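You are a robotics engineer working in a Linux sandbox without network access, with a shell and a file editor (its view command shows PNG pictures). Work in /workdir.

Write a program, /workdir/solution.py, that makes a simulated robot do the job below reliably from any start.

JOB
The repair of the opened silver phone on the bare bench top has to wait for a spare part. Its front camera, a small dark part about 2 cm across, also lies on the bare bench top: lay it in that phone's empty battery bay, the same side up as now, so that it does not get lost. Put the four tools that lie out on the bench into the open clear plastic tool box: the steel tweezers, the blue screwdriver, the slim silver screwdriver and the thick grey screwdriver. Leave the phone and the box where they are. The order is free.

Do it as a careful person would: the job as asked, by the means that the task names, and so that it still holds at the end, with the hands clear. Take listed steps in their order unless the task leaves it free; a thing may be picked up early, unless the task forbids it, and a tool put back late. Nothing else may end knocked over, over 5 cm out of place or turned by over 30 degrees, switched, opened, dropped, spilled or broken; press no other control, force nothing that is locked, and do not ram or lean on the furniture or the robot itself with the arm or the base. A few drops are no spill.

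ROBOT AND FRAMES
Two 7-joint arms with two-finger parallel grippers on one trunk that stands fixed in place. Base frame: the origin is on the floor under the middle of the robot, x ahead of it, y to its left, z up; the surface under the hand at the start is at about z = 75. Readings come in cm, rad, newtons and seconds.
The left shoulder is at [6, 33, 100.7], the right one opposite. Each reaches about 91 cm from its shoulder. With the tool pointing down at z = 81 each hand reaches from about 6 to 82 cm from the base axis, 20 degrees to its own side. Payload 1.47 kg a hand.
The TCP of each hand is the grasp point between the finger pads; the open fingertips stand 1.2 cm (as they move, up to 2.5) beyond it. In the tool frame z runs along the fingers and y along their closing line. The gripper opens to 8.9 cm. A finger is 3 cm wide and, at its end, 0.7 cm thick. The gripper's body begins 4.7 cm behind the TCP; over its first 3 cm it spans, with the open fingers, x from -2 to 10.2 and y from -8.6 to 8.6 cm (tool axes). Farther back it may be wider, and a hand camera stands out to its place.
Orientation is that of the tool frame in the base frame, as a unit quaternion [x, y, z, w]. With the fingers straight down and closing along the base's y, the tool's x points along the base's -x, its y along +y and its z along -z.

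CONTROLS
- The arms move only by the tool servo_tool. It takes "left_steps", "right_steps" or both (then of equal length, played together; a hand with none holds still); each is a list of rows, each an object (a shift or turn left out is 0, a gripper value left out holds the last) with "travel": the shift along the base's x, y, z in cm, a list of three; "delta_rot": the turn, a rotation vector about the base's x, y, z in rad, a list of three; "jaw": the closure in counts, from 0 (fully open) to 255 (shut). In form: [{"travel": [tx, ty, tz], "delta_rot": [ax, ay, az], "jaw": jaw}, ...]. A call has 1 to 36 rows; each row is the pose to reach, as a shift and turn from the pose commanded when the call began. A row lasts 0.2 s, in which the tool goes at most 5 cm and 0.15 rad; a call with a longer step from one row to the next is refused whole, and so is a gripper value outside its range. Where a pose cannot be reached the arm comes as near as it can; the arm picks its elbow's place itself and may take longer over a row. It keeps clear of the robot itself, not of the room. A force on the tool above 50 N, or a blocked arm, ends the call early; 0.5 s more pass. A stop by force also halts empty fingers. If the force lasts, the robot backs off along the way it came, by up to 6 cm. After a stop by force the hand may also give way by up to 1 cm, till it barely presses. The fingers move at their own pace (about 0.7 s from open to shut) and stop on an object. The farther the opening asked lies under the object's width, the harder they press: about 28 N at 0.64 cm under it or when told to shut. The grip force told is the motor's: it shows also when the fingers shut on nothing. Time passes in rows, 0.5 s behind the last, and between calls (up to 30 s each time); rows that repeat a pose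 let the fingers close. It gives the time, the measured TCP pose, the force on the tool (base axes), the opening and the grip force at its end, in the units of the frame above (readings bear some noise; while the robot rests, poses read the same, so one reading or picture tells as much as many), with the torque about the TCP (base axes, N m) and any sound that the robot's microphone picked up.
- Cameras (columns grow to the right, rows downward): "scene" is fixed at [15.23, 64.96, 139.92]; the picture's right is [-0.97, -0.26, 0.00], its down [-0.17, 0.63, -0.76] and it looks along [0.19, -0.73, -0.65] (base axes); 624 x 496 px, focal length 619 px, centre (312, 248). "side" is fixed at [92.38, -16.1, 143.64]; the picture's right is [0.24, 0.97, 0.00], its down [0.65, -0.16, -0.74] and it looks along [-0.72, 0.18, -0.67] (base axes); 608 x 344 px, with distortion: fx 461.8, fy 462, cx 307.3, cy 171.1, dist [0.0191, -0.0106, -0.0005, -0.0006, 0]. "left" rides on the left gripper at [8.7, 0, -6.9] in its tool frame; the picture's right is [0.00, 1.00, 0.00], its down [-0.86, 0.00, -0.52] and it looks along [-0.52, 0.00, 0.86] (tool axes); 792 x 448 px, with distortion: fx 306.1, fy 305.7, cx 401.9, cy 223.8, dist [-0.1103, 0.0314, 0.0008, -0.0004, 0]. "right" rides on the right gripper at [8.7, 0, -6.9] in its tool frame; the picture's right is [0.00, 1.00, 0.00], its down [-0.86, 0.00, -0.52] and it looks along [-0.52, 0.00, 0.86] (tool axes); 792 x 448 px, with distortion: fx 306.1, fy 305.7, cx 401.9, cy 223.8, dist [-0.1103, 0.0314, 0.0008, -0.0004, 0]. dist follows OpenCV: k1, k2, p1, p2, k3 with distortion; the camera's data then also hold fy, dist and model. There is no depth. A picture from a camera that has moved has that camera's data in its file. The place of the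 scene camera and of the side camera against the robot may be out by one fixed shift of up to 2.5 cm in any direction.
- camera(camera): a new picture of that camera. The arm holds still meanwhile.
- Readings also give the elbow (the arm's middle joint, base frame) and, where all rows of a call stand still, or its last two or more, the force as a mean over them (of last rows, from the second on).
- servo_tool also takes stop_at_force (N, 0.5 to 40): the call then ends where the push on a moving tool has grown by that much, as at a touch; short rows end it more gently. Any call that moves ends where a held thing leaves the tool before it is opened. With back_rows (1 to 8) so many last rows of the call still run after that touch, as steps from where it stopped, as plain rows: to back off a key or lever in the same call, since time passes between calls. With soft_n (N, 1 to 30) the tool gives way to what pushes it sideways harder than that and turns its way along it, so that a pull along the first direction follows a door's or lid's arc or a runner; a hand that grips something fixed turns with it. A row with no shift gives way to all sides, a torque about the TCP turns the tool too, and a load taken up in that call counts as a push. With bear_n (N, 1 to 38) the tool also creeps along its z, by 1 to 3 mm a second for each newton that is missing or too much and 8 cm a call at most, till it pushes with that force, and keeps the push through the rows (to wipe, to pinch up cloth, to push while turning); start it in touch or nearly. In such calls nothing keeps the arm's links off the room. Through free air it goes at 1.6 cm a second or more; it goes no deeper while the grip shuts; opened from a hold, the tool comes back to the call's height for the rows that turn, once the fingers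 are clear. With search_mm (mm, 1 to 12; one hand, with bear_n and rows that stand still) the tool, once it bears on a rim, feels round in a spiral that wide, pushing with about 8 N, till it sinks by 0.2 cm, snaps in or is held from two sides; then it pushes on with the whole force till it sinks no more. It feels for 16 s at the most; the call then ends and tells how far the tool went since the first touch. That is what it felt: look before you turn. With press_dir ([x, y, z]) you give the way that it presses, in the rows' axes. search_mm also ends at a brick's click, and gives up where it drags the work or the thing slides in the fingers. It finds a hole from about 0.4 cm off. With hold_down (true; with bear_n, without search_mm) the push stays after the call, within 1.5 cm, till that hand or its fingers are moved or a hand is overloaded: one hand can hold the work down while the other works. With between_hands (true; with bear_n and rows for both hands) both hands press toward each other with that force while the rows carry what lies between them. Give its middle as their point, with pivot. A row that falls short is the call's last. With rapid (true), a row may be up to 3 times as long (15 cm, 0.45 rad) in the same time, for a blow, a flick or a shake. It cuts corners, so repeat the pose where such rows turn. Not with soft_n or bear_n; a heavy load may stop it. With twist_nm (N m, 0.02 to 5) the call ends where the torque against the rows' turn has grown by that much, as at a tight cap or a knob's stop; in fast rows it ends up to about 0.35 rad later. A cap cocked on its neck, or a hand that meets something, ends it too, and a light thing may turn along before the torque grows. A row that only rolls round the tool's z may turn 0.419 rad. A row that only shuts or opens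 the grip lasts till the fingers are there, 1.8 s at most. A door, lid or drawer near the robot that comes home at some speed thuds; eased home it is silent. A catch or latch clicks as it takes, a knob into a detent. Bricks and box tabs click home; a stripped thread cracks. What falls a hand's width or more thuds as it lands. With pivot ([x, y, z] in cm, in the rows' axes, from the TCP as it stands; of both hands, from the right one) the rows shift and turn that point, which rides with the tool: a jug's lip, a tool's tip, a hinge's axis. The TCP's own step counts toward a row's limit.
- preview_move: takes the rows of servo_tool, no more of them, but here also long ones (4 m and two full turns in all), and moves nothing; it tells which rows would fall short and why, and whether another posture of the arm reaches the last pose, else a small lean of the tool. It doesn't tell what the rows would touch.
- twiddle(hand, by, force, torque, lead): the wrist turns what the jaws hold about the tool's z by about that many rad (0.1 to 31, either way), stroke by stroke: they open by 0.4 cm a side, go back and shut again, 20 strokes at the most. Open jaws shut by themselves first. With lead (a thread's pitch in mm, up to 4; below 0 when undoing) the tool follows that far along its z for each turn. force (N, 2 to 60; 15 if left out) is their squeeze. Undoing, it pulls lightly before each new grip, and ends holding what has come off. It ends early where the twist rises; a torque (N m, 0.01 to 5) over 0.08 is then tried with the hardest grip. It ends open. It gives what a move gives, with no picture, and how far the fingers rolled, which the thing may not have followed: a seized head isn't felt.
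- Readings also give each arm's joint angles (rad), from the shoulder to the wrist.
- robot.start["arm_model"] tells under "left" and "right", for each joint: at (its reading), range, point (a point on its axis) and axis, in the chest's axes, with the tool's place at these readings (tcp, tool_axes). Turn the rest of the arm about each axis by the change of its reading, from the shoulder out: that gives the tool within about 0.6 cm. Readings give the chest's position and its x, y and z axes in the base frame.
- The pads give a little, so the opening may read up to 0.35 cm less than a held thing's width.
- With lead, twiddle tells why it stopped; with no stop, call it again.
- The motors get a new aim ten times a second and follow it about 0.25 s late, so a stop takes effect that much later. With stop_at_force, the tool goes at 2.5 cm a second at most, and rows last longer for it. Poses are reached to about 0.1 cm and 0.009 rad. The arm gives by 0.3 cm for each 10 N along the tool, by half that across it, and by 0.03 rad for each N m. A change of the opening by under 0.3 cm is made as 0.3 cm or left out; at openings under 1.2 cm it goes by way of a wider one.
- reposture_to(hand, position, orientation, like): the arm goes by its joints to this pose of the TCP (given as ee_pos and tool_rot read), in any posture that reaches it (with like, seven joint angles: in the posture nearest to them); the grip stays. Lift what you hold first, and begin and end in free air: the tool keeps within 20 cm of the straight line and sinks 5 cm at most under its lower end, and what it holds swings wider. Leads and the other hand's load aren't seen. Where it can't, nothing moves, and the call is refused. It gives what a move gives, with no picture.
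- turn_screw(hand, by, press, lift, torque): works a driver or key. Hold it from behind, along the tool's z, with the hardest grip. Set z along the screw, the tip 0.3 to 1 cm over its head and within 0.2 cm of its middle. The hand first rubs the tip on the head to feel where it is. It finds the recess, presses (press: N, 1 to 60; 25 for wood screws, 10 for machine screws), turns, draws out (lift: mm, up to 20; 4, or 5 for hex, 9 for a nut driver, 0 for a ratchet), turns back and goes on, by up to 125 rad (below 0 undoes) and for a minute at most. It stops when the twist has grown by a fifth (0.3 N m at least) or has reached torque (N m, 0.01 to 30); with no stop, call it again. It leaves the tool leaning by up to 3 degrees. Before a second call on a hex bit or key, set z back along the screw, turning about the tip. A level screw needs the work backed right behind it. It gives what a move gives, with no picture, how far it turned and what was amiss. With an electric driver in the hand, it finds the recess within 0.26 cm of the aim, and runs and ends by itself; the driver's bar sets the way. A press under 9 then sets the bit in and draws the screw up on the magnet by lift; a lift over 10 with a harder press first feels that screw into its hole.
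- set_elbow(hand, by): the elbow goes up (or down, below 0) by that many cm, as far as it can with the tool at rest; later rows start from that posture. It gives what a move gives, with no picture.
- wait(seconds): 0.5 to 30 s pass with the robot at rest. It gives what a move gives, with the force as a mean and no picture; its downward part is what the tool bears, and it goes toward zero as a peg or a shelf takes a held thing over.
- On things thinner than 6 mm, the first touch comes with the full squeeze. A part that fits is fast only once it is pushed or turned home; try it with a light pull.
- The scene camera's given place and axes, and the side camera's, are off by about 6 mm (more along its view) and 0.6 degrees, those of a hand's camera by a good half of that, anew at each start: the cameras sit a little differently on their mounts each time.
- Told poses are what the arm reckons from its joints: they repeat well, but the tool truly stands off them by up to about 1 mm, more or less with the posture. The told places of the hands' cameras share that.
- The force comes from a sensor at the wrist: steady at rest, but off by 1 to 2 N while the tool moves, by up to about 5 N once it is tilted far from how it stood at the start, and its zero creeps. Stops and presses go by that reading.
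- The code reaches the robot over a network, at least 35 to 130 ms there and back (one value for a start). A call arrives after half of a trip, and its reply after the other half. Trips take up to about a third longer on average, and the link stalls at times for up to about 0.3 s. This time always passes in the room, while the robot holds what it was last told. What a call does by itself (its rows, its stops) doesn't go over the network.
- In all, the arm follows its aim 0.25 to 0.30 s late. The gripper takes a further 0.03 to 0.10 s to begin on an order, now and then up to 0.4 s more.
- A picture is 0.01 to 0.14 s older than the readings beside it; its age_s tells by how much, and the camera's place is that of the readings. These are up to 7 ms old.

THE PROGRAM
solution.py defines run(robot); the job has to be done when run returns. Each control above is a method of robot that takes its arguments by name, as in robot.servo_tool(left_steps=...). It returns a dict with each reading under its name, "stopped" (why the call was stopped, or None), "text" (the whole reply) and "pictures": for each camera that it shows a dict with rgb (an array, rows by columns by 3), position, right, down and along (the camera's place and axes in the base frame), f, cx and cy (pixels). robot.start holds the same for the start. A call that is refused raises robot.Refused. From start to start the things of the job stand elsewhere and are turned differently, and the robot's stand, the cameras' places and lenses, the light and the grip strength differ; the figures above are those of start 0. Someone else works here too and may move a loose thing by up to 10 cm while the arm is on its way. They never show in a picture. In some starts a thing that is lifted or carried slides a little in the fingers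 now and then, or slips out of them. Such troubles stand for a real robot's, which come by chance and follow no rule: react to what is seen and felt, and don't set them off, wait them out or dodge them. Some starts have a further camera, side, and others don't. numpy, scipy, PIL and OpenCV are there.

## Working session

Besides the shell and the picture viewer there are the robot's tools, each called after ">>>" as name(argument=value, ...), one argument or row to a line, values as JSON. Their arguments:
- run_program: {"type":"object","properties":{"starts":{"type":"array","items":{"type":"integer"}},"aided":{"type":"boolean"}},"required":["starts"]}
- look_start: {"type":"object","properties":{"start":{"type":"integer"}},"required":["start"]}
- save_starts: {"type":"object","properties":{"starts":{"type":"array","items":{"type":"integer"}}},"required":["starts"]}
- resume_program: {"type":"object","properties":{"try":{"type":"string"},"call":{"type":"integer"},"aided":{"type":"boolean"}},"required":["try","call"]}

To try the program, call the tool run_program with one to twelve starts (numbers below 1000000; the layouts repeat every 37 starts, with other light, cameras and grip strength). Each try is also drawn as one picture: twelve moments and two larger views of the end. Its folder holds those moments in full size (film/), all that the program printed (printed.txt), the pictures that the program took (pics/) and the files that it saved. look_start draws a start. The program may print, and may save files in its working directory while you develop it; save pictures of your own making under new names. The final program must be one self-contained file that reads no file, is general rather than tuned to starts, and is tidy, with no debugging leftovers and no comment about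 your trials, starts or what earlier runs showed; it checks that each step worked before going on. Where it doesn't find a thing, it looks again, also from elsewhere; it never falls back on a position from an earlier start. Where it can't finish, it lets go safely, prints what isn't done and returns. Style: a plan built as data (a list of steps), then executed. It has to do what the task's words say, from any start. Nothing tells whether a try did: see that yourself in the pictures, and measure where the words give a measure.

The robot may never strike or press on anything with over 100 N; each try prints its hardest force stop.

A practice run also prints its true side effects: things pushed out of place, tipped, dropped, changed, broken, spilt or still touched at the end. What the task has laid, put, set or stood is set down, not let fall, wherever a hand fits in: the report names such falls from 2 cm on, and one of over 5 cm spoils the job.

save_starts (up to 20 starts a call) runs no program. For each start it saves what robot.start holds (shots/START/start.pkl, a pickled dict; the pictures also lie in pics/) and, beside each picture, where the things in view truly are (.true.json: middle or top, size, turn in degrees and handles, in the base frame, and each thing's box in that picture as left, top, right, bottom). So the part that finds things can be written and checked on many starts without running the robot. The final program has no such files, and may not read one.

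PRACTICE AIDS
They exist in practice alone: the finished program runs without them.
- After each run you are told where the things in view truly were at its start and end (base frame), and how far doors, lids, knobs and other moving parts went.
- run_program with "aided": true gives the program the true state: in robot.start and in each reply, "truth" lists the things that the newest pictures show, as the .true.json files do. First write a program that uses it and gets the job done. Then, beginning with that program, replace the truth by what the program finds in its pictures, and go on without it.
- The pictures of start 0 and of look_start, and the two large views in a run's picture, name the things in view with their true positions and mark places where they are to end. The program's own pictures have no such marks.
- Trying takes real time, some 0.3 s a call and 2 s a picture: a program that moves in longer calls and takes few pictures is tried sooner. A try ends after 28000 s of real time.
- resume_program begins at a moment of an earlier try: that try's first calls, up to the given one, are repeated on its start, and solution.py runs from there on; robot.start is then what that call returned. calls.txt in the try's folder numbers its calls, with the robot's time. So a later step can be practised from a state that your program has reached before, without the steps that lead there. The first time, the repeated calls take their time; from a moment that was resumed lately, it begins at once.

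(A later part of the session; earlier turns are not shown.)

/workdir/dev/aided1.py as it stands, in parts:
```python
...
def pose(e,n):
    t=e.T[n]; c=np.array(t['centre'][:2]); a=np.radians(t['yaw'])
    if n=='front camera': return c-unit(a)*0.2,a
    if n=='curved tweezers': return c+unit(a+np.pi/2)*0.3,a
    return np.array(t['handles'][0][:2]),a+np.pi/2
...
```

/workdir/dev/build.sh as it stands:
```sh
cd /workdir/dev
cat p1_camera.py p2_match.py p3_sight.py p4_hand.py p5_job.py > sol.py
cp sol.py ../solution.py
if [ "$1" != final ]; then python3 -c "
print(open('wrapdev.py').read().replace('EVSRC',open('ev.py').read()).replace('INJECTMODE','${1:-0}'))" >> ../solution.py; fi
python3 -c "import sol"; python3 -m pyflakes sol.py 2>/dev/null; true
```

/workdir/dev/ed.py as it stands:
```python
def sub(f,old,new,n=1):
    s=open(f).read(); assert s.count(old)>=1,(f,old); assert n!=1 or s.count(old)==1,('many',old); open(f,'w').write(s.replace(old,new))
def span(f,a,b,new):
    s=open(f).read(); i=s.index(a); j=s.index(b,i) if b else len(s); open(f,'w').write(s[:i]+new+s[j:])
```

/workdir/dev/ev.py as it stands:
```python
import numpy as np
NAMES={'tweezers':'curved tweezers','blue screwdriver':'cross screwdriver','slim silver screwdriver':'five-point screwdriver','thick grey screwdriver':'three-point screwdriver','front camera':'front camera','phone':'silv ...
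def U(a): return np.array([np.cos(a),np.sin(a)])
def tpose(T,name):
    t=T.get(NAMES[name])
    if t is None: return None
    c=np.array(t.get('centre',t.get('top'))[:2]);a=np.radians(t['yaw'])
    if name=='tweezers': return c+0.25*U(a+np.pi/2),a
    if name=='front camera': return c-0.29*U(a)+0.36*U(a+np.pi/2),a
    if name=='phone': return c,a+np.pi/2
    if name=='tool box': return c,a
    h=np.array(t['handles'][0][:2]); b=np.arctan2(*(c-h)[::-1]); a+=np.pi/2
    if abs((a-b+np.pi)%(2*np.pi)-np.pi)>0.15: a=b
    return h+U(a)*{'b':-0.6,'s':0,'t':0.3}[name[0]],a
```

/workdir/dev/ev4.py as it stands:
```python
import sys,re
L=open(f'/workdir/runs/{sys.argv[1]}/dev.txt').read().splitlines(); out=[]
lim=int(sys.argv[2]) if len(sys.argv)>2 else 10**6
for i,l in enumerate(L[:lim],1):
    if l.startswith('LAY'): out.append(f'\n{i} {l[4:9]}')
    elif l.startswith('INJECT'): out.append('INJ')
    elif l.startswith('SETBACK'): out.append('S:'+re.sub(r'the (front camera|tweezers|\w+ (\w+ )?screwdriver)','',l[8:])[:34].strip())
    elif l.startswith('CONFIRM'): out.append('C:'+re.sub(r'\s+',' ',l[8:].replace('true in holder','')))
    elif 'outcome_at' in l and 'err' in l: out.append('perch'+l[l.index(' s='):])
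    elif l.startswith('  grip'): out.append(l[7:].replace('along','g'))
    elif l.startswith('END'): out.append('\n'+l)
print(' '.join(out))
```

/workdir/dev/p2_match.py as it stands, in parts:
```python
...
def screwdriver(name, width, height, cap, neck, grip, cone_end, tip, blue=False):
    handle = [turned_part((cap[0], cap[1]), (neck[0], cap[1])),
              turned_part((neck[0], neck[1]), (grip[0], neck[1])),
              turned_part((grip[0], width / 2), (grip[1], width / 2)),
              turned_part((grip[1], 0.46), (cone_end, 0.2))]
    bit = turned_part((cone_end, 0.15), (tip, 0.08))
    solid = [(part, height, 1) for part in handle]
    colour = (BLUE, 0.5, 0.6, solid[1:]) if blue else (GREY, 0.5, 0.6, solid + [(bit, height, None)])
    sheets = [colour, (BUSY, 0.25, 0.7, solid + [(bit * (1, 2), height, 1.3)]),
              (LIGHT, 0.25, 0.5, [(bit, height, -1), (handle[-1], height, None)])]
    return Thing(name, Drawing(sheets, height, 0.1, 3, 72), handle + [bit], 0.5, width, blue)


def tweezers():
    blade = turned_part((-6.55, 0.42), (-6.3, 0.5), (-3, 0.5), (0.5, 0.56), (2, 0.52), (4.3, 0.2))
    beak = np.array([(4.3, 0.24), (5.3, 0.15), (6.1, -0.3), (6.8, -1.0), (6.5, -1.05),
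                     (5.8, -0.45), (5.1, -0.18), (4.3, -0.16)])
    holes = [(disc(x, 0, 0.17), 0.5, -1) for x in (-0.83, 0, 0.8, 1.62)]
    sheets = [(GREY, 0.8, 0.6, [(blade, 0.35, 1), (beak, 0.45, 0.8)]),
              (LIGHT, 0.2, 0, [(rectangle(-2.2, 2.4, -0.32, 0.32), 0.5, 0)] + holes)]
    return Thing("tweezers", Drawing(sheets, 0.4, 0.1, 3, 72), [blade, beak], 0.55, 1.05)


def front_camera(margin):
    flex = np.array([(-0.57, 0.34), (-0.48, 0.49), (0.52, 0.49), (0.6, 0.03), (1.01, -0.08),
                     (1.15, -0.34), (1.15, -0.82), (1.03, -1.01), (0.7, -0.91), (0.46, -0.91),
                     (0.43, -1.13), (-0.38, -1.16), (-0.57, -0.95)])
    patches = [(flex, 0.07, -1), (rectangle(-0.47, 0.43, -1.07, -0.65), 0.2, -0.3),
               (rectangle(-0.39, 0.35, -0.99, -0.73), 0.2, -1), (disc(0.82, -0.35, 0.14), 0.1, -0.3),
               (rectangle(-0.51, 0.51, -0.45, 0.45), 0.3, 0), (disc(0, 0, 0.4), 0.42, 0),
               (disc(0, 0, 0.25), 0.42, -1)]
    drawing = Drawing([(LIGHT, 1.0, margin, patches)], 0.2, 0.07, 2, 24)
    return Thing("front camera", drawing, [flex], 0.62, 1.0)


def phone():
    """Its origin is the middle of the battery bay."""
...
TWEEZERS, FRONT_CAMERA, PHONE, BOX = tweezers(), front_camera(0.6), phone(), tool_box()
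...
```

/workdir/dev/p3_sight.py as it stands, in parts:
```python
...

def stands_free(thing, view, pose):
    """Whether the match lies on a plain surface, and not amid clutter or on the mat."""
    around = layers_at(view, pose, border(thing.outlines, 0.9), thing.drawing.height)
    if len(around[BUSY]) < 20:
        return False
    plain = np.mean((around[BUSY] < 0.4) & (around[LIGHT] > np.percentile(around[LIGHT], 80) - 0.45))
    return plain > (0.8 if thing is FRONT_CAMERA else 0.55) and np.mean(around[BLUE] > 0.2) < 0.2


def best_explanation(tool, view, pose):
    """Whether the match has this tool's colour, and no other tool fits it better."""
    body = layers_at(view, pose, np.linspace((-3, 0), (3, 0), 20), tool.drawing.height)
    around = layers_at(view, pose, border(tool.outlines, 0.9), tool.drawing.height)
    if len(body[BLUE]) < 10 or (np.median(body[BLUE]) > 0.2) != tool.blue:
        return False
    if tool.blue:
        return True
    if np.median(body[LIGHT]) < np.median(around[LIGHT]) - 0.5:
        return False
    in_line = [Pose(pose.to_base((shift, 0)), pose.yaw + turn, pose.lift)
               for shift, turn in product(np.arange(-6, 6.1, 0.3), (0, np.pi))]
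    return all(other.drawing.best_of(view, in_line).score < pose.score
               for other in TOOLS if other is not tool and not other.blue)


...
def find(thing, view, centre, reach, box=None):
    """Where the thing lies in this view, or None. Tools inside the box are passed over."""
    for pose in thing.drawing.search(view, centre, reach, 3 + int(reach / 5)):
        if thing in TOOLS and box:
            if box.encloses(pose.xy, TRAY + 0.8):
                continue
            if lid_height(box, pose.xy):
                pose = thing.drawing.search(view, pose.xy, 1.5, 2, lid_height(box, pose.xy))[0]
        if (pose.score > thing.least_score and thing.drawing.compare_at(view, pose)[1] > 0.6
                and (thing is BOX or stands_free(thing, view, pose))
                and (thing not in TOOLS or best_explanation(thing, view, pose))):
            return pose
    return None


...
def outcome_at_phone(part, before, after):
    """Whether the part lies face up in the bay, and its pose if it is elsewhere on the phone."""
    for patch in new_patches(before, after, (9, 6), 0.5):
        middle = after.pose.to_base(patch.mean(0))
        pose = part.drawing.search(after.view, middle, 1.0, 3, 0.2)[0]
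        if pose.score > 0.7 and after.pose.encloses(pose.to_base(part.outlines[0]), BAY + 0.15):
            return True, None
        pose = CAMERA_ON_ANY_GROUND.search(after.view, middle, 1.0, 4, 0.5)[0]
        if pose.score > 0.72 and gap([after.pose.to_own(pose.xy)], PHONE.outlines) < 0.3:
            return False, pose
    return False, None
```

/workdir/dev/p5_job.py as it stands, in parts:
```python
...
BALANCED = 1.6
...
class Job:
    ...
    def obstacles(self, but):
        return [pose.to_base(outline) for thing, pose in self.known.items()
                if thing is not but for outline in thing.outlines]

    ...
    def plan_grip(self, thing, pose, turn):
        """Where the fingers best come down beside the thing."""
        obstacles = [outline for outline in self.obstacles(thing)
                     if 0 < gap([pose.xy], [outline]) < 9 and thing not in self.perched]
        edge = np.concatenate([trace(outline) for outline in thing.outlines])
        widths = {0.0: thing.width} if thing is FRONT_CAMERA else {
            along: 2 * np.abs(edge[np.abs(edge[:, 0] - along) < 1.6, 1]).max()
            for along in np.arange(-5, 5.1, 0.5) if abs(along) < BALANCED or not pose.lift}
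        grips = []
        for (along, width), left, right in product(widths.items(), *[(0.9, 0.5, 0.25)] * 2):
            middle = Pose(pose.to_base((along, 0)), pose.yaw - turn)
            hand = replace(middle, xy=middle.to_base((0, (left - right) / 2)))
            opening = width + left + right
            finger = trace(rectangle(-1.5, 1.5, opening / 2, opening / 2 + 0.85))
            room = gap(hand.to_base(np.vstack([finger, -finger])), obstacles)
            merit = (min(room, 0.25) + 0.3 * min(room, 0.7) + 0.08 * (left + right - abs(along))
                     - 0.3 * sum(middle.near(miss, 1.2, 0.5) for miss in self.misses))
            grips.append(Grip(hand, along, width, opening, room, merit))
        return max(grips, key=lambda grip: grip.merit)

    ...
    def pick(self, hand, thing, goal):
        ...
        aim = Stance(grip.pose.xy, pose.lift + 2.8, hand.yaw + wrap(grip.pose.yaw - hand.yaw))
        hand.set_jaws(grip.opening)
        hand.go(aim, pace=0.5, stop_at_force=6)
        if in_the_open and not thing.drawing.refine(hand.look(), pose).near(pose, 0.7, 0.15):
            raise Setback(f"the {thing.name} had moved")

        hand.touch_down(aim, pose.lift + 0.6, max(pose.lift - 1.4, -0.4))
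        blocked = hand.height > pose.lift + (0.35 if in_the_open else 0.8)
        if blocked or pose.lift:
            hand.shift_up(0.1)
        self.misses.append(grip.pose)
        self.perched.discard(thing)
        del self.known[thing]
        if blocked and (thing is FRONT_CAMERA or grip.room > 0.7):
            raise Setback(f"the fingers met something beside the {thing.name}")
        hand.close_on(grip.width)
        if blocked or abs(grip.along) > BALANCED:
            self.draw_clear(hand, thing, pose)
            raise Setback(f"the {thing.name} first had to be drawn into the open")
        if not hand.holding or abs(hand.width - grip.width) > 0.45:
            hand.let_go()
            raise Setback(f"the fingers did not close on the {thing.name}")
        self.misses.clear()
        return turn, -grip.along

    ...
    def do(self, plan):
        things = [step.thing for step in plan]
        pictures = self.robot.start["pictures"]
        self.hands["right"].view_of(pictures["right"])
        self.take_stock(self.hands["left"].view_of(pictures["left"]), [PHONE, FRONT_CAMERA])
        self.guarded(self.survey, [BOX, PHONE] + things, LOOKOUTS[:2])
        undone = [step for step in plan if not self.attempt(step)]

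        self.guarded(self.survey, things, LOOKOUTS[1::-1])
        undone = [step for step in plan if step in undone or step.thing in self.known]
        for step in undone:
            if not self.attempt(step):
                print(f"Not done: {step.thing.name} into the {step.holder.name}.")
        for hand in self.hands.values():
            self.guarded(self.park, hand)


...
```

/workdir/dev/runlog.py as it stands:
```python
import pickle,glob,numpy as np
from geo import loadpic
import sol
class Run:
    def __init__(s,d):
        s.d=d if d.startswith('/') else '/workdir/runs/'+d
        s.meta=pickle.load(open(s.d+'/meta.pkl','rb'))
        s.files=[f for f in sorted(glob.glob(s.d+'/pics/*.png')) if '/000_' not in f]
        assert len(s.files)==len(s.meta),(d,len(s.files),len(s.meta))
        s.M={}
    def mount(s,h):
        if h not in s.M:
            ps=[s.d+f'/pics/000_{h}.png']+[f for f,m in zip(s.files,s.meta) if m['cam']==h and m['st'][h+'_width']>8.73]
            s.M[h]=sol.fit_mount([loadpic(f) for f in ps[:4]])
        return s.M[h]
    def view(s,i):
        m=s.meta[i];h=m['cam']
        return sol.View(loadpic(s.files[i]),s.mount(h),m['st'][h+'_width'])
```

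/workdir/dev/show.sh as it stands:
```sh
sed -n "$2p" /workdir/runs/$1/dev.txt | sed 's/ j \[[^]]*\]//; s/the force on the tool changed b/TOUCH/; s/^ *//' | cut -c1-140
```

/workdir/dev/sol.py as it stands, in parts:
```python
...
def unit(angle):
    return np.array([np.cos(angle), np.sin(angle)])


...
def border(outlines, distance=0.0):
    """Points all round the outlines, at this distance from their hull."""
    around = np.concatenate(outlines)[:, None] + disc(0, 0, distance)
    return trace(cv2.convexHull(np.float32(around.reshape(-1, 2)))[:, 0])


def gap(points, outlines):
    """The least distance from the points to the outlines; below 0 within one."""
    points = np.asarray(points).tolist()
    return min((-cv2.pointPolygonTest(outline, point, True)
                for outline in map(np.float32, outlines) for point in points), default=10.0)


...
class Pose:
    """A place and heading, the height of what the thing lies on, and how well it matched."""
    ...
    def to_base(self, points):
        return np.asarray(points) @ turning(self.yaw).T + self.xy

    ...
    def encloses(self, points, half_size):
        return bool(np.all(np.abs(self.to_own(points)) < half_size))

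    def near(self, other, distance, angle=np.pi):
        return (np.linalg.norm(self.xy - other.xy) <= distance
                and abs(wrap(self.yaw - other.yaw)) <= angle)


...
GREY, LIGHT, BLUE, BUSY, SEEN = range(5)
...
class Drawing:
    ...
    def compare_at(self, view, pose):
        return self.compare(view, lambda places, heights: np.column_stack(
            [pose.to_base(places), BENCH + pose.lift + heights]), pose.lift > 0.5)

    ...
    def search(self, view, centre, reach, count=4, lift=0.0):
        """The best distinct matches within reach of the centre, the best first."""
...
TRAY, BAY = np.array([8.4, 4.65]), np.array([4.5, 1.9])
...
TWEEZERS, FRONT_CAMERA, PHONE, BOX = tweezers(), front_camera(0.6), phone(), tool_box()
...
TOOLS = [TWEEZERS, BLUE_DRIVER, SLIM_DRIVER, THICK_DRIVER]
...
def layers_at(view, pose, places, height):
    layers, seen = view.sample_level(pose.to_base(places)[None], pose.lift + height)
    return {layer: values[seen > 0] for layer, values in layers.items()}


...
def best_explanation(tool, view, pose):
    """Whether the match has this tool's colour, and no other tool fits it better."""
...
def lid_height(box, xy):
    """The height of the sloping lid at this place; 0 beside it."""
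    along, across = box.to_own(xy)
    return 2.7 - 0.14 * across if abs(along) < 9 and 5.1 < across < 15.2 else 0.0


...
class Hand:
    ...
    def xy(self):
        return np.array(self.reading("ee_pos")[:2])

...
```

>>> run_program(
  starts=[0,15,19],
  aided=true,
)

```text
start 0: the program ran to its end; ended at 1027 s after 490 calls; force stops 0; side effects: none; picture: runs/016_start0/film.png
truly, at the start (base frame, cm): front camera middle [34.2, 19.1, 75.2], turned -177.0 degrees; silver housing battery bay top [41.6, 28.9, 75.1], turned -90.0 degrees; curved tweezers middle [31.5, 7.9, 75.1], turned -160.0 degrees; clear tool box top [35.8, -30.6, 75.2], turned 174.0 degrees; five-point screwdriver middle [36.2, -5.0, 75.6], turned -90.0 degrees; cross screwdriver middle [36.8, 0.0, 75.7], turned -91.0 degrees; three-point screwdriver middle [36.8, -10.0, 75.8], turned -90.0 degrees; fan rotor middle [54.7, 35.9, 115.6], turned to -0.2 degrees (shut 0.0, open 360.0); tilting fan head middle [54.7, 38.9, 115.7], turned to -0.0 degrees (shut 0.0, open 30.0); flat screwdriver swivel middle [43.6, -28.2, 75.9], turned to 0.0 degrees (shut 0.0, open 360.0); flat screwdriver middle [38.3, -27.3, 75.9], turned 81.0 degrees; fan dial middle [51.6, 43.1, 95.1], turned to 0.0 degrees (shut 0.0, open 120.0); three-point screwdriver swivel middle [31.3, -10.0, 75.9], turned to -0.0 degrees (shut 0.0, open 360.0); brass-capped screwdriver swivel middle [42.8, -30.1, 75.8], turned to -0.2 degrees (shut 0.0, open 360.0); brass-capped screwdriver middle [36.9, -28.6, 75.7], turned 76.0 degrees; tool box middle [35.8, -30.5, 76.2], turned 174.0 degrees
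truly, at the end (base frame, cm): front camera middle [37.1, 24.1, 75.6], turned 180.0 degrees; silver housing battery bay top [41.6, 28.9, 75.1], turned -90.0 degrees; curved tweezers middle [35.0, -31.5, 76.8], turned -4.0 degrees; clear tool box top [35.8, -30.4, 75.2], turned 174.0 degrees; five-point screwdriver middle [36.2, -27.4, 76.3], turned 80.0 degrees; cross screwdriver middle [34.8, -33.0, 76.8], turned -95.0 degrees; three-point screwdriver middle [35.7, -29.9, 77.0], turned -94.0 degrees; cotton wad middle [41.1, -32.8, 75.8]; brass-capped screwdriver swivel middle [42.8, -29.6, 75.8], turned to 0.1 degrees (shut 0.0, open 360.0); ring magnet middle [36.9, -31.5, 75.7], turned 173.0 degrees; tweezer arm middle [34.1, -31.7, 76.3], turned to 3.2 degrees (shut 0.0, open 3.0); tool box lid middle [34.7, -40.6, 76.1], turned to 188.0 degrees (shut 0.0, open 188.0); flat screwdriver swivel middle [43.6, -28.0, 75.9], turned to 12.5 degrees (shut 0.0, open 360.0); brass-capped screwdriver middle [36.9, -28.4, 75.7], turned 79.0 degrees; tool box middle [35.8, -30.2, 76.2], turned 174.0 degrees; flat screwdriver middle [38.4, -26.7, 75.9], turned 76.0 degrees
truly, parts that move: fan rotor turns from 0 (shut) to 360 (open) degrees: -0.2 at the start, -0.2 to -0.2 on the way, -0.2 at the end; tilting fan head turns from 0 (shut) to 30 (open) degrees: -0 at the start, -0 to -0 on the way, -0 at the end; flat screwdriver swivel turns from 0 (shut) to 360 (open) degrees: 0 at the start, 0 to 12.5 on the way, 12.5 at the end; fan dial turns from 0 (shut) to 120 (open) degrees: 0 at the start, 0 to 0 on the way, 0 at the end; three-point screwdriver swivel turns from 0 (shut) to 360 (open) degrees: -0 at the start, -0.3 to 82.1 on the way, 72.8 at the end; brass-capped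 screwdriver swivel turns from 0 (shut) to 360 (open) degrees: -0.2 at the start, -8.4 to 0.5 on the way, 0.1 at the end; five-point screwdriver swivel turns from 0 (shut) to 360 (open) degrees: 0.1 at the start, -56.2 to 22.3 on the way, 22.3 at the end; tool box lid turns from 0 (shut) to 188 (open) degrees: 188 at the start, 188 to 188 on the way, 188 at the end
31 lines ['Not done: front camera into the phone.', 'Not done: slim silver screwdriver into the tool box.']

start 15: the program ran to its end; ended at 853 s after 423 calls; force stops 0; side effects: none; picture: runs/016_start15/film.png
truly, at the start (base frame, cm): front camera middle [37.8, 9.7, 75.2], turned -13.0 degrees; silver housing battery bay top [41.6, 18.9, 75.1], turned -90.0 degrees; curved tweezers middle [48.3, -10.6, 75.1], turned 49.0 degrees; clear tool box top [35.5, -39.0, 75.2], turned -148.0 degrees; five-point screwdriver middle [36.2, -15.0, 75.6], turned -90.0 degrees; cross screwdriver middle [36.8, -10.0, 75.7], turned -91.0 degrees; three-point screwdriver middle [36.8, -20.0, 75.8], turned -90.0 degrees; flat screwdriver swivel middle [40.1, -32.3, 75.9], turned to 0.0 degrees (shut 0.0, open 360.0); brass-capped screwdriver swivel middle [40.7, -34.3, 75.8], turned to -0.2 degrees (shut 0.0, open 360.0); cotton wad middle [41.1, -37.7, 75.9]; flat screwdriver middle [35.4, -34.9, 75.9], turned 119.0 degrees; fan rotor middle [54.7, 25.9, 115.6], turned to -0.2 degrees (shut 0.0, open 360.0); brass-capped screwdriver middle [35.2, -36.7, 75.7], turned 113.0 degrees; ring magnet middle [37.1, -39.2, 75.7], turned -149.0 degrees; tool box middle [35.4, -38.9, 76.2], turned -148.0 degrees; tilting fan head middle [54.7, 28.9, 115.7], turned to -0.0 degrees (shut 0.0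, open 30.0)
truly, at the end (base frame, cm): front camera middle [39.3, 13.6, 75.2], turned -2.0 degrees; silver housing battery bay top [41.6, 18.9, 75.1], turned -90.0 degrees; curved tweezers middle [36.8, -40.7, 76.3], turned 32.0 degrees; clear tool box top [35.5, -39.1, 75.2], turned -148.0 degrees; five-point screwdriver middle [34.3, -36.6, 76.6], turned 110.0 degrees; cross screwdriver middle [36.4, -42.0, 76.8], turned -56.0 degrees; three-point screwdriver middle [34.7, -39.2, 77.0], turned -56.0 degrees; cotton wad middle [41.2, -37.8, 75.8]; brass-capped screwdriver swivel middle [40.7, -34.4, 75.8], turned to -0.2 degrees (shut 0.0, open 360.0); flat screwdriver swivel middle [40.1, -32.4, 75.9], turned to -0.0 degrees (shut 0.0, open 360.0); tweezer arm middle [35.8, -40.9, 76.7], turned to 3.2 degrees (shut 0.0, open 3.0); flat screwdriver middle [35.4, -34.9, 75.9], turned 118.0 degrees; brass-capped screwdriver middle [35.2, -36.8, 75.7], turned 114.0 degrees; ring magnet middle [37.1, -39.3, 75.7], turned -148.0 degrees; tool box middle [35.4, -39.0, 76.2], turned -148.0 degrees; tool box lid middle [41.0, -47.8, 76.1], turned to 188.0 degrees (shut 0.0, open 188.0)
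truly, parts that move: flat screwdriver swivel turns from 0 (shut) to 360 (open) degrees: 0 at the start, 0 to 0 on the way, -0 at the end; brass-capped screwdriver swivel turns from 0 (shut) to 360 (open) degrees: -0.2 at the start, -0.2 to 8.1 on the way, -0.2 at the end; fan rotor turns from 0 (shut) to 360 (open) degrees: -0.2 at the start, -0.2 to -0.2 on the way, -0.2 at the end; tilting fan head turns from 0 (shut) to 30 (open) degrees: -0 at the start, -0 to -0 on the way, -0 at the end; fan dial turns from 0 (shut) to 120 (open) degrees: 0 at the start, 0 to 0 on the way, 0 at the end; three-point screwdriver swivel turns from 0 (shut) to 360 (open) degrees: -0 at the start, -1.5 to 8.5 on the way, 3.4 at the end; tool box lid turns from 0 (shut) to 188 (open) degrees: 188 at the start, 188 to 188 on the way, 188 at the end; tweezer arm turns from 0 (shut) to 3 (open) degrees: 3.2 at the start, 3.2 to 3.2 on the way, 3.2 at the end
28 lines ['Not done: front camera into the phone.']

start 19: the program ran to its end; ended at 614 s after 314 calls; force stops 0; side effects: none; picture: runs/016_start19/film.png
truly, at the start (base frame, cm): front camera middle [37.4, 12.4, 75.2], turned -4.0 degrees; silver housing battery bay top [41.6, 23.9, 75.1], turned -90.0 degrees; curved tweezers middle [39.7, 5.7, 75.1], turned 149.0 degrees; clear tool box top [40.4, -37.7, 75.2], turned 41.0 degrees; five-point screwdriver middle [36.2, -10.0, 75.6], turned -90.0 degrees; cross screwdriver middle [36.8, -5.0, 75.7], turned -91.0 degrees; three-point screwdriver middle [36.8, -15.0, 75.8], turned -90.0 degrees; fan rotor middle [54.7, 30.9, 115.6], turned to -0.2 degrees (shut 0.0, open 360.0); tilting fan head middle [54.7, 33.9, 115.7], turned to -0.0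 degrees (shut 0.0, open 30.0); fan dial middle [51.6, 38.1, 95.1], turned to 0.0 degrees (shut 0.0, open 120.0); tweezer arm middle [40.4, 5.0, 75.5], turned to 3.2 degrees (shut 0.0, open 3.0); speaker module middle [37.0, 21.0, 75.3], turned -90.0 degrees; logic board middle [42.9, 22.1, 75.3], turned -90.0 degrees; tool box lid middle [33.7, -29.9, 76.1], turned to 188.0 degrees (shut 0.0, open 188.0); opened phone middle [42.0, 23.0, 75.3], turned -90.0 degrees; three-point screwdriver swivel middle [31.2, -15.0, 75.9], turned to -0.0 degrees (shut 0.0, open 360.0)
truly, at the end (base frame, cm): front camera middle [40.4, 24.3, 75.3], turned 90.0 degrees; silver housing battery bay top [41.5, 23.9, 75.1], turned -91.0 degrees; curved tweezers middle [39.3, -34.4, 76.3], turned -141.0 degrees; clear tool box top [39.7, -36.3, 75.2], turned 37.0 degrees; five-point screwdriver middle [41.6, -38.4, 76.6], turned 131.0 degrees; cross screwdriver middle [38.6, -33.3, 76.8], turned 129.0 degrees; three-point screwdriver middle [40.8, -35.7, 77.0], turned 124.0 degrees; tweezer arm middle [40.3, -34.0, 76.7], turned to 3.2 degrees (shut 0.0, open 3.0); three-point screwdriver swivel middle [45.2, -32.5, 76.9], turned to 1.5 degrees (shut 0.0, open 360.0); cross screwdriver swivel middle [43.1, -29.7, 76.9], turned to -51.8 degrees (shut 0.0, open 360.0); tool box middle [39.8, -36.4, 76.2], turned 37.0 degrees; five-point screwdriver swivel middle [47.4, -35.3, 76.1], turned to -41.2 degrees (shut 0.0, open 360.0); brass-capped screwdriver middle [40.2, -38.5, 75.7], turned -61.0 degrees; ring magnet middle [38.1, -36.1, 75.7], turned 36.0 degrees; flat screwdriver middle [40.1, -40.4, 75.9], turned -58.0 degrees; rubber press block middle [45.1, -31.6, 75.6], turned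 37.0 degrees
truly, parts that move: fan rotor turns from 0 (shut) to 360 (open) degrees: -0.2 at the start, -0.2 to -0.2 on the way, -0.2 at the end; tilting fan head turns from 0 (shut) to 30 (open) degrees: -0 at the start, -0 to -0 on the way, -0 at the end; fan dial turns from 0 (shut) to 120 (open) degrees: 0 at the start, 0 to 0 on the way, 0 at the end; tweezer arm turns from 0 (shut) to 3 (open) degrees: 3.2 at the start, -0 to 3.2 on the way, 3.2 at the end; tool box lid turns from 0 (shut) to 188 (open) degrees: 188 at the start, 172.3 to 188 on the way, 188 at the end; three-point screwdriver swivel turns from 0 (shut) to 360 (open) degrees: -0 at the start, -15.6 to 1.5 on the way, 1.5 at the end; five-point screwdriver swivel turns from 0 (shut) to 360 (open) degrees: 0.1 at the start, -102.9 to 0.1 on the way, -41.2 at the end; brass-capped screwdriver swivel turns from 0 (shut) to 360 (open) degrees: -0.1 at the start, -6.3 to 1 on the way, -0.4 at the end
10 lines []
```

```bash
cd /workdir && for s in 0 15 19; do python3 dev/ev4.py 016_start$s 800; done
```

```text
22 front INJ S:left hand: injected slip C:False [-4.2 -5.2] -180 z 75.6 tilt 30 
52 front S:could not be found C:False [-4.2 -5.2] -180 z 75.6 tilt 30 
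82 front S:could not be found again C:False [-4.2 -5.2] -180 z 75.6 tilt 30 
107 front S:could not be found C:False [-4.2 -5.2] -180 z 75.6 tilt 30 
137 front g 0.0 w 1.00 op 2.15 room -0.20 g 0.0 w 1.00 op 2.80 room 0.31 g 0.0 w 1.00 op 2.15 room -0.20 g 0.0 w 1.00 op 2.80 room 0.31 g 0.0 w 1.00 op 2.80 room 0.09 S:had moved 
165 front g 0.0 w 1.00 op 2.80 room -0.39 g 0.0 w 1.00 op 2.80 room 0.09 g 0.0 w 1.00 op 2.80 room -0.39 g 0.0 w 1.00 op 2.80 room 0.09 g 0.0 w 1.00 op 2.80 room 0.11 S:had moved 
179 front g 0.0 w 1.00 op 2.40 room -0.43 g 0.0 w 1.00 op 2.80 room 0.11 g 0.0 w 1.00 op 2.40 room -0.43 g 0.0 w 1.00 op 2.80 room 0.11 g 0.0 w 1.00 op 2.80 room 0.10 S:had moved 
193 front g 0.0 w 1.00 op 2.80 room -0.42 g 0.0 w 1.00 op 2.80 room 0.10 g 0.0 w 1.00 op 2.80 room -0.42 g 0.0 w 1.00 op 2.80 room 0.10 g 0.0 w 1.00 op 2.80 room 0.12 S:had moved 
207 tweez INJ S:right hand: injected slip C:False [ 3.3 -7.2] 162 z 75.5 tilt 177 
242 tweez g -5.0 w 1.00 op 2.15 room 0.70 S:first had to be drawn into the op 
269 tweez C:True [0.6 0.7] -180 z 76.8 tilt 175 
305 blue  INJ S:right hand: injected slip C:False [ 3.8 -11.2] 177 z 75.7 tilt 89 
333 blue  C:True [2.2 2.7] -179 z 76.8 tilt 90 
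376 slim  INJ S:right hand: injected slip C:False [ 1.2 -10.5] 169 z 75.6 tilt 87 
404 slim  C:True [ 1.2 -3.2] 177 z 76.3 tilt 92 
448 thick INJ S:right hand: injected slip C:False [ 1.1 -15.3] 176 z 75.9 tilt 90 
476 thick C:True [ 1.1 -0.5] -178 z 77.0 tilt 91 
535 front S:could not be found again C:False [-4.2 -5.2] -180 z 75.6 tilt 30 
546 front S:could not be found C:False [-4.2 -5.2] -180 z 75.6 tilt 30 
576 front S:could not be found C:False [-4.2 -5.2] -180 z 75.6 tilt 30 
606 front S:could not be found C:False [-4.2 -5.2] -180 z 75.6 tilt 30 
636 front S:could not be found C:False [-4.2 -5.2] -180 z 75.6 tilt 30 
666 front S:could not be found C:False [-4.2 -5.2] -180 z 75.6 tilt 30 
696 front S:could not be found C:False [-4.2 -5.2] -180 z 75.6 tilt 30 
726 front S:could not be found C:False [-4.2 -5.2] -180 z 75.6 tilt 30 
756 slim  S:could not be found again C:False [ 1.2 -3.2] 173 z 76.3 tilt 92 
768 slim  S:could not be found again C:False [ 1.2 -3.2] 173 z 76.3 tilt 92 
785 slim  S:could not be found again

22 front INJ S:left hand: injected slip C:False [-2.6 -4.9] -2 z 75.2 tilt 0 
52 front g 0.0 w 1.00 op 2.15 room -0.41 g 0.0 w 1.00 op 2.00 room -0.30 g 0.0 w 1.00 op 2.15 room -0.41 g 0.0 w 1.00 op 2.00 room -0.30 S:could not be found again C:False [-2.6 -4.9] -2 z 75.2 tilt 0 
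75 front S:could not be found again C:False [-2.6 -4.9] -2 z 75.2 tilt 0 
94 front g 0.0 w 1.00 op 2.15 room -0.42 g 0.0 w 1.00 op 2.00 room -0.28 g 0.0 w 1.00 op 2.15 room -0.42 g 0.0 w 1.00 op 2.00 room -0.28 S:could not be found again C:False [-2.6 -4.9] -2 z 75.2 tilt 0 
117 front g 0.0 w 1.00 op 2.15 room -0.37 g 0.0 w 1.00 op 2.40 room -0.34 g 0.0 w 1.00 op 2.15 room -0.37 g 0.0 w 1.00 op 2.40 room -0.34 S:could not be found again C:False [-2.6 -4.9] -2 z 75.2 tilt 0 
140 front g 0.0 w 1.00 op 2.15 room -0.39 g 0.0 w 1.00 op 2.80 room 0.53 g 0.0 w 1.00 op 2.15 room -0.39 g 0.0 w 1.00 op 2.80 room 0.53 g 0.0 w 1.00 op 2.80 room 0.42 S:had moved 
168 front g 0.0 w 1.00 op 2.40 room -0.38 g 0.0 w 1.00 op 2.80 room 0.42 g 0.0 w 1.00 op 2.40 room -0.38 g 0.0 w 1.00 op 2.80 room 0.42 g 0.0 w 1.00 op 2.80 room 0.39 S:had moved 
182 front g 0.0 w 1.00 op 2.15 room -0.39 g 0.0 w 1.00 op 2.80 room 0.39 g 0.0 w 1.00 op 2.15 room -0.39 g 0.0 w 1.00 op 2.80 room 0.39 g 0.0 w 1.00 op 2.80 room 0.41 S:had moved 
196 tweez S:had moved 
210 tweez S:lay otherwise than expected 
216 tweez INJ S:right hand: injected slip C:False [-12.6 -6.6] 175 z 75.8 tilt 90 
244 tweez S:could not be found again C:False [-12.6 -6.6] 175 z 75.8 tilt 90 
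267 tweez S:lay otherwise than expected 
279 tweez S:could not be found again C:False [-12.6 -6.6] 175 z 75.8 tilt 90 
290 tweez S:could not be found again C:False [-12.6 -6.6] 175 z 75.8 tilt 90 
307 tweez S:lay otherwise than expected 
319 blue  INJ S:right hand: injected slip C:False [ -5.6 -11. ] 165 z 75.7 tilt 89 
347 blue  C:True [2.4 2.6] 179 z 76.8 tilt 89 
389 slim  INJ S:right hand: injected slip C:False [-4.6 -8.5] -177 z 75.6 tilt 87 
417 slim  g 0.0 w 1.10 op 2.90 room 0.69 C:True [ 1. -2.6] -180 z 76.7 tilt 87 
460 thick INJ S:right hand: injected slip C:False [-3.8 -7.9] 172 z 75.9 tilt 90 
489 thick g 0.0 w 1.68 op 2.83 room 0.35 C:True [ 1.6 -0.1] -180 z 77.0 tilt 91 
546 front S:could not be found again C:False [-2.6 -4.9] -2 z 75.2 tilt 0 
557 front S:could not be found C:False [-2.6 -4.9] -2 z 75.2 tilt 0 
587 front S:could not be found C:False [-2.6 -4.9] -2 z 75.2 tilt 0 
617 front S:could not be found C:False [-2.6 -4.9] -2 z 75.2 tilt 0 
647 front S:could not be found C:False [-2.6 -4.9] -2 z 75.2 tilt 0 
677 front S:could not be found C:False [-2.6 -4.9] -2 z 75.2 tilt 0 
707 front S:could not be found C:False [-2.6 -4.9] -2 z 75.2 tilt 0 
737 front S:could not be found C:False [-2.6 -4.9] -2 z 75.2 tilt 0 
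767 tweez

22 front INJ S:left hand: injected slip perch s=0.89  err(0.13,0.08,-1.8) C:False [-2.7 -3.4] -1 z 75.8 tilt 20 
52 front S:the fingers did not close on perch s=0.89  err(0.08,0.13,-1.3) C:False [-2.7 -3.4] -6 z 75.8 tilt 16 
71 front S:the fingers did not close on perch s=0.90  err(0.08,0.07,-1.7) C:False [-2.6 -3.1] 0 z 75.8 tilt 15 
92 front S:left hand: stopped in row 1 (left perch s=0.91  err(0.09,0.07,2.2) C:False [-2.6 -2. ] -1 z 75.7 tilt 8 
113 front S:the fingers did not close on perch s=0.91  err(0.11,0.10,2.5) C:False [-2.8 -2. ] 2 z 75.7 tilt 8 
134 front C:True [-1.5 0.1] 91 z 75.3 tilt 0 
167 tweez INJ S:right hand: injected slip C:False [ 9.7 15.9] 138 z 75.1 tilt 0 
199 tweez g 4.0 w 0.92 op 2.72 room 0.70 S:first had to be drawn into the op 
225 tweez g -1.0 w 1.12 op 2.92 room 0.58 C:True [0.9 1.5] -179 z 76.3 tilt 2 
262 blue  INJ S:right hand: injected slip C:False [ 6.3 14.3] -177 z 76.3 tilt 88 
290 blue  C:True [2.5 2.5] -178 z 76.8 tilt 90 
362 slim  INJ S:right hand: injected slip C:False [ 4.4 14.6] -179 z 76.2 tilt 88 
390 slim  C:True [ 1.5 -2.6] 179 z 76.7 tilt 88 
469 thick INJ S:right hand: injected slip C:False [ 6.8 13.8] -162 z 76.6 tilt 91 
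497 thick C:True [ 2.2 -0.2] 177 z 77.0 tilt 91 
END front -1.5 0.1 91 z 75.3 t 0 
END tweez 0.8 1.5 -178 z 76.3 t 2 
END blue  2.5 3.1 -178 z 76.8 t 90 
END slim  1.6 -3.1 170 z 76.6 t 94 
END thick 2.2 -0.2 177 z 77.0 t 91
```

```bash
cd /workdir && bash dev/show.sh 016_start19 52,150 | grep -A1 "TOUCH" | grep mv | cut -c1-100; sed -n '515,535p' runs/016_start0/dev.txt | grep "find.*s=0.[1-9]" | cut -c1-120;  sed -n '525,546p' runs/016_start15/dev.txt | grep "find.*s=0.[1-9]" | cut -c1-120; grep -h "find front" runs/016_start{0,15}/dev.txt | grep -v None | cut -c20-110 | head -20
```

```text
mv 69.8 l [39.09, 20.57, 78.18] yaw 87 w 2.76 g 0.1 F [0.3, 0.1, 1.1]  TOUCH
mv 70.6 l [39.08, 20.57, 78.29] yaw 87 w 2.76 g 0.1 F [-0.1, -0.2, 0.4] 
mv 88.2 l [39.01, 20.72, 77.92] yaw 172 w 2.76 g 0.1 F [0.2, 0.0, 0.4]  TOUCH
mv 89.0 l [39.0, 20.7, 78.01] yaw 172 w 2.76 g 0.0 F [0.1, 0.3, -0.1] 
mv 110.8 l [38.99, 20.64, 77.63] yaw -1 w 2.76 g 0.0 F [0.1, -0.4, 0.4]  TOUCH
mv 111.6 l [39.0, 20.65, 77.73] yaw -1 w 2.76 g 0.0 F [0.2, -0.1, 0.6] 
mv 128.5 l [39.13, 21.98, 78.05] yaw 90 w 2.76 g 0.1 F [0.1, -0.1, 0.6]  TOUCH
mv 129.3 l [39.13, 21.97, 78.16] yaw 90 w 2.76 g 0.1 F [0.1, 0.1, -0.2] 
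mv 148.4 l [38.8, 22.06, 78.05] yaw 4 w 2.76 g 0.0 F [0.1, 0.0, 0.7]  TOUCH
mv 149.2 l [38.8, 22.05, 78.16] yaw 4 w 2.76 g 0.2 F [0.0, -0.1, -0.1] 
  find tool box 2 (35.84,-30.20,174) l=0.0 s=0.83  err(-0.02,-0.20,0.1)
  find slim silver screwdriver 25 (33.22,-44.89,-6) l=0.6 s=0.53  err(2.36,-17.72,6.9)
  find tool box 2 (35.48,-39.17,-148) l=0.0 s=0.78  err(0.06,0.05,0.1)
  find tweezers 25 (43.08,-27.45,30) l=0.0 s=0.92  err(-0.11,-0.01,-0.2)
 25 (34.43,18.67,-177) l=0.0 s=0.89  err(0.08,0.08,-0.2)
 25 (34.42,18.96,-176) l=0.0 s=0.63  err(0.08,-0.21,1.1)
 2 (34.51,18.66,-174) l=0.0 s=0.81  err(-0.00,0.09,3.1)
 25 (29.72,-27.20,-66) l=0.0 s=0.63  err(7.67,50.94,114.0)
 25 (29.72,0.18,80) l=0.0 s=0.62  err(7.67,23.56,-100.4)
 2 (30.12,-0.07,75) l=0.0 s=0.65  err(7.27,23.81,-104.9)
 2 (30.08,-0.03,76) l=0.0 s=0.63  err(7.31,23.77,-103.9)
 2 (30.08,-0.01,74) l=0.0 s=0.63  err(7.31,23.75,-105.7)
 2 (30.09,-0.01,75) l=0.0 s=0.63  err(7.30,23.75,-104.7)
 25 (37.44,9.95,-14) l=0.0 s=0.92  err(-0.12,-0.19,-0.6)
 25 (37.54,10.08,-12) l=0.0 s=0.92  err(-0.05,-0.05,1.1)
 2 (37.62,9.90,-13) l=0.0 s=0.93  err(0.07,-0.21,-0.5)
 25 (31.87,-11.34,161) l=0.0 s=0.62  err(-6.27,-25.54,163.2)
 25 (47.52,-10.96,48) l=0.0 s=0.66  err(9.37,-24.61,50.3)
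 25 (31.86,-11.36,161) l=0.0 s=0.62  err(-6.28,-25.56,163.1)
 25 (31.63,-11.22,161) l=0.0 s=0.62  err(-6.51,-25.43,162.8)
 25 (30.33,-10.10,76) l=0.0 s=0.67  err(-7.85,-24.36,77.5)
 2 (30.10,-10.11,78) l=0.0 s=0.64  err(-8.08,-24.38,80.2)
 2 (30.06,-10.08,75) l=0.0 s=0.64  err(-8.12,-24.35,76.9)
 2 (30.09,-10.09,76) l=0.0 s=0.64  err(-8.09,-24.35,78.3)
```

```bash
cd /workdir/dev && cat > t13.py <<'E'
import sys,glob,pickle,cv2
cv2.setNumThreads(1)
from runlog import *
from sol import *
from ev import tpose
from multiprocessing import Pool
def plain(thing,view,pose):
    around = layers_at(view, pose, border(thing.outlines, 0.9), thing.drawing.height)
    if len(around[BUSY]) < 20: return 0,1
    return np.mean((around[BUSY] < 0.4) & (around[LIGHT] > np.percentile(around[LIGHT], 80) - 0.45)), np.mean(around[BLUE] > 0.2)
def one(d):
    out=[]
    try: R=Run(d)
    except Exception as e: return out
    ii=[i for i,m in enumerate(R.meta) if m['tag'].startswith('survey')]
    ii=sorted(set(ii[:2]+ii[-2:]+(ii[2:12] if '016' in d else [])))
    for i in ii:
        v=R.view(i); T=R.meta[i]['T']; box=Pose(*tpose(T,'tool box'))
        c=np.array([46.0, np.clip(v.place[1], -30, 12)])
        for th in TOOLS+[FRONT_CAMERA]:
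            P=Pose(*tpose(T,th.name))
            for p in th.drawing.search(v,c,25,8):
                if th in TOOLS:
                    if box.encloses(p.xy,TRAY+0.8): continue
                    if lid_height(box,p.xy): p=th.drawing.search(v,p.xy,1.5,2,lid_height(box,p.xy))[0]
                if p.score<0.45 or th.drawing.compare_at(v,p)[1]<0.6: continue
                pl,bl=plain(th,v,p)
                if pl<0.4 or bl>0.2: continue
                if th in TOOLS and not best_explanation(th,v,p): continue
                out.append((th.name[:5],bool(p.near(P,7 if th in TOOLS else 2)),round(p.score,2),round(float(pl),2),round(float(p.lift),1),d[-11:],i,p.xy.round(0).tolist(),bool(p.near(P,1.5,0.3))))
    return out
if __name__=='__main__':
    ds=sorted(glob.glob('/workdir/runs/01[02-6]_*'))
    with Pool(2) as P: res=sum(P.map(one,ds,1),[])
    pickle.dump(res,open('/tmp/t13.pkl','wb'))
E
OMP_NUM_THREADS=1 OPENBLAS_NUM_THREADS=1 timeout 570 python3 t13.py; python3 - <<'E'
import pickle,numpy as np
res=pickle.load(open('/tmp/t13.pkl','rb'))
for n in ('tweez','blue ','slim ','thick','front'):
    print(n,'true',[(float(r[2]),r[3],r[4]) for r in sorted((r for r in res if r[0]==n and r[-1]),key=lambda r:r[2])[:6]])
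    for r in sorted((r for r in res if r[0]==n and not r[1]),key=lambda r:-r[2])[:6]: print('    ',float(r[2]),*r[3:-1])
E
```

```text
tweez true [(0.69, 0.99, 0.0), (0.72, 0.96, 0.0), (0.8, 0.81, 0.0), (0.85, 0.8, 0.0), (0.85, 0.79, 0.0), (0.85, 0.79, 0.0)]
     0.68 0.52 0.0 016_start19 69 [70.0, -49.0]
     0.67 0.51 0.0 010_start12 0 [40.0, -9.0]
     0.67 0.44 0.0 010_start26 0 [69.0, -49.0]
     0.67 0.41 0.0 016_start19 0 [71.0, -50.0]
     0.67 0.41 0.0 016_start19 17 [71.0, -50.0]
     0.67 0.47 0.0 016_start19 44 [70.0, -49.0]
blue  true [(0.74, 0.72, 0.0), (0.74, 0.72, 0.0), (0.74, 0.98, 0.0), (0.74, 0.98, 0.0), (0.74, 0.98, 0.0), (0.75, 0.72, 0.0)]
     0.48 0.53 0.0 010_start12 1 [66.0, 10.0]
     0.47 0.5 0.0 010_start12 36 [66.0, 10.0]
     0.47 0.58 0.0 016_start19 1 [61.0, 10.0]
     0.46 0.66 0.0 010_start12 1 [64.0, 10.0]
     0.46 0.67 0.0 010_start12 36 [64.0, 10.0]
     0.46 0.66 0.0 015_start10 1 [59.0, 10.0]
slim  true [(0.67, 0.62, 0.0), (0.71, 0.66, 0.0), (0.72, 0.91, 0.6), (0.72, 0.91, 0.6), (0.75, 0.49, 0.0), (0.75, 1.0, 0.0)]
     0.58 0.94 0.6 /016_start0 184 [35.0, -45.0]
     0.56 0.94 0.6 /015_start0 188 [36.0, -46.0]
     0.56 0.94 0.6 /015_start0 188 [36.0, -46.0]
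     0.56 0.94 0.6 /016_start0 12 [36.0, -45.0]
     0.56 0.94 0.6 /016_start0 12 [36.0, -45.0]
     0.54 0.5 0.0 013_start26 108 [43.0, 26.0]
thick true [(0.7, 0.78, 0.8), (0.7, 0.78, 0.8), (0.7, 0.98, 0.0), (0.7, 0.63, 0.0), (0.7, 0.85, 0.7), (0.72, 0.41, 0.0)]
     0.57 0.9 0.0 016_start15 19 [47.0, -11.0]
     0.55 0.61 0.0 /016_start0 10 [31.0, 7.0]
     0.55 0.92 0.0 016_start15 1 [48.0, -9.0]
     0.55 0.93 0.0 016_start15 15 [49.0, -9.0]
     0.55 0.93 0.0 016_start15 19 [49.0, -9.0]
     0.54 0.93 0.0 016_start15 11 [48.0, -9.0]
front true [(0.63, 1.0, 0.0), (0.78, 0.55, 0.0), (0.78, 0.55, 0.0), (0.81, 0.55, 0.0), (0.81, 0.57, 0.0), (0.82, 0.57, 0.0)]
     0.71 0.45 0.0 016_start19 30 [44.0, -31.0]
     0.71 0.45 0.0 016_start19 30 [44.0, -31.0]
     0.7 0.4 0.0 /013_start2 31 [48.0, -22.0]
     0.7 0.4 0.0 /013_start2 31 [48.0, -22.0]
     0.7 0.4 0.0 /013_start2 31 [48.0, -22.0]
     0.7 0.72 0.0 /016_start0 9 [31.0, 1.0]
```

```bash
cd /workdir/dev && python3 - <<'E'
from ed import *
span('p3_sight.py','def stands_free','def best_explanation','''def clutter(thing, view, pose):
    """What to take off the score of a match that lies amid other things or on the blue mat."""
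    around = layers_at(view, pose, border(thing.outlines, 0.9), thing.drawing.height)
    if len(around[BUSY]) < 20 or np.mean(around[BLUE] > 0.2) > 0.2:
        return 1.0
    plain = np.mean((around[BUSY] < 0.4) & (around[LIGHT] > np.percentile(around[LIGHT], 80) - 0.45))
    return np.interp(plain, [0.3, 0.4, 0.8], [0.5, 0.12, 0.0])


''')
span('p3_sight.py','        if (pose.score > thing.least_score','            return pose\n','''        if thing is not BOX:
            pose.score -= clutter(thing, view, pose)
        if (pose.score > thing.least_score and thing.drawing.compare_at(view, pose)[1] > 0.6
                and (thing not in TOOLS or best_explanation(thing, view, pose))):
''')
sub('p3_sight.py','(9, 6), 0.5','(9, 6.5), 0.5')
sub('p3_sight.py','PHONE.outlines) < 0.3','PHONE.outlines) < 1.2')
sub('p3_sight.py','if it is elsewhere on the phone.','if it is elsewhere at the phone.')
sub('p2_match.py','handle + [bit], 0.5, width','handle + [bit], 0.59, width')
sub('p2_match.py','[blade, beak], 0.55,','[blade, beak], 0.61,')
sub('p2_match.py','[flex], 0.62,','[flex], 0.7,')
span('p5_job.py','        obstacles = [outline for outline in self.obstacles(thing)','        edge = np','''        obstacles = [outline for outline in self.obstacles(thing) if 0 < gap([pose.xy], [outline]) < 9]
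''')
sub('p5_job.py','widths = {0.0: thing.width} if','widths = dict.fromkeys((-1.2, 0, 1.2), thing.width) if')
sub('p5_job.py','Pose(pose.to_base((along, 0)), pose.yaw - turn)','Pose(pose.to_base(along * unit(turn % np.pi)), pose.yaw - turn)')
sub('p5_job.py','if blocked or pose.lift:','if blocked or pose.lift > 0.5:')
sub('p5_job.py','abs(grip.along) > BALANCED:','abs(grip.along) > (BALANCED if thing in TOOLS else 0):')
sub('p5_job.py','''        undone = [step for step in plan if step in undone or step.thing in self.known]
''','''        left_out = [thing for thing, pose in self.known.items() if pose.score > thing.least_score + 0.1]
        undone = [step for step in plan if step in undone or step.thing in left_out]
''')
E
bash build.sh 2
```

```text
(no output)
```

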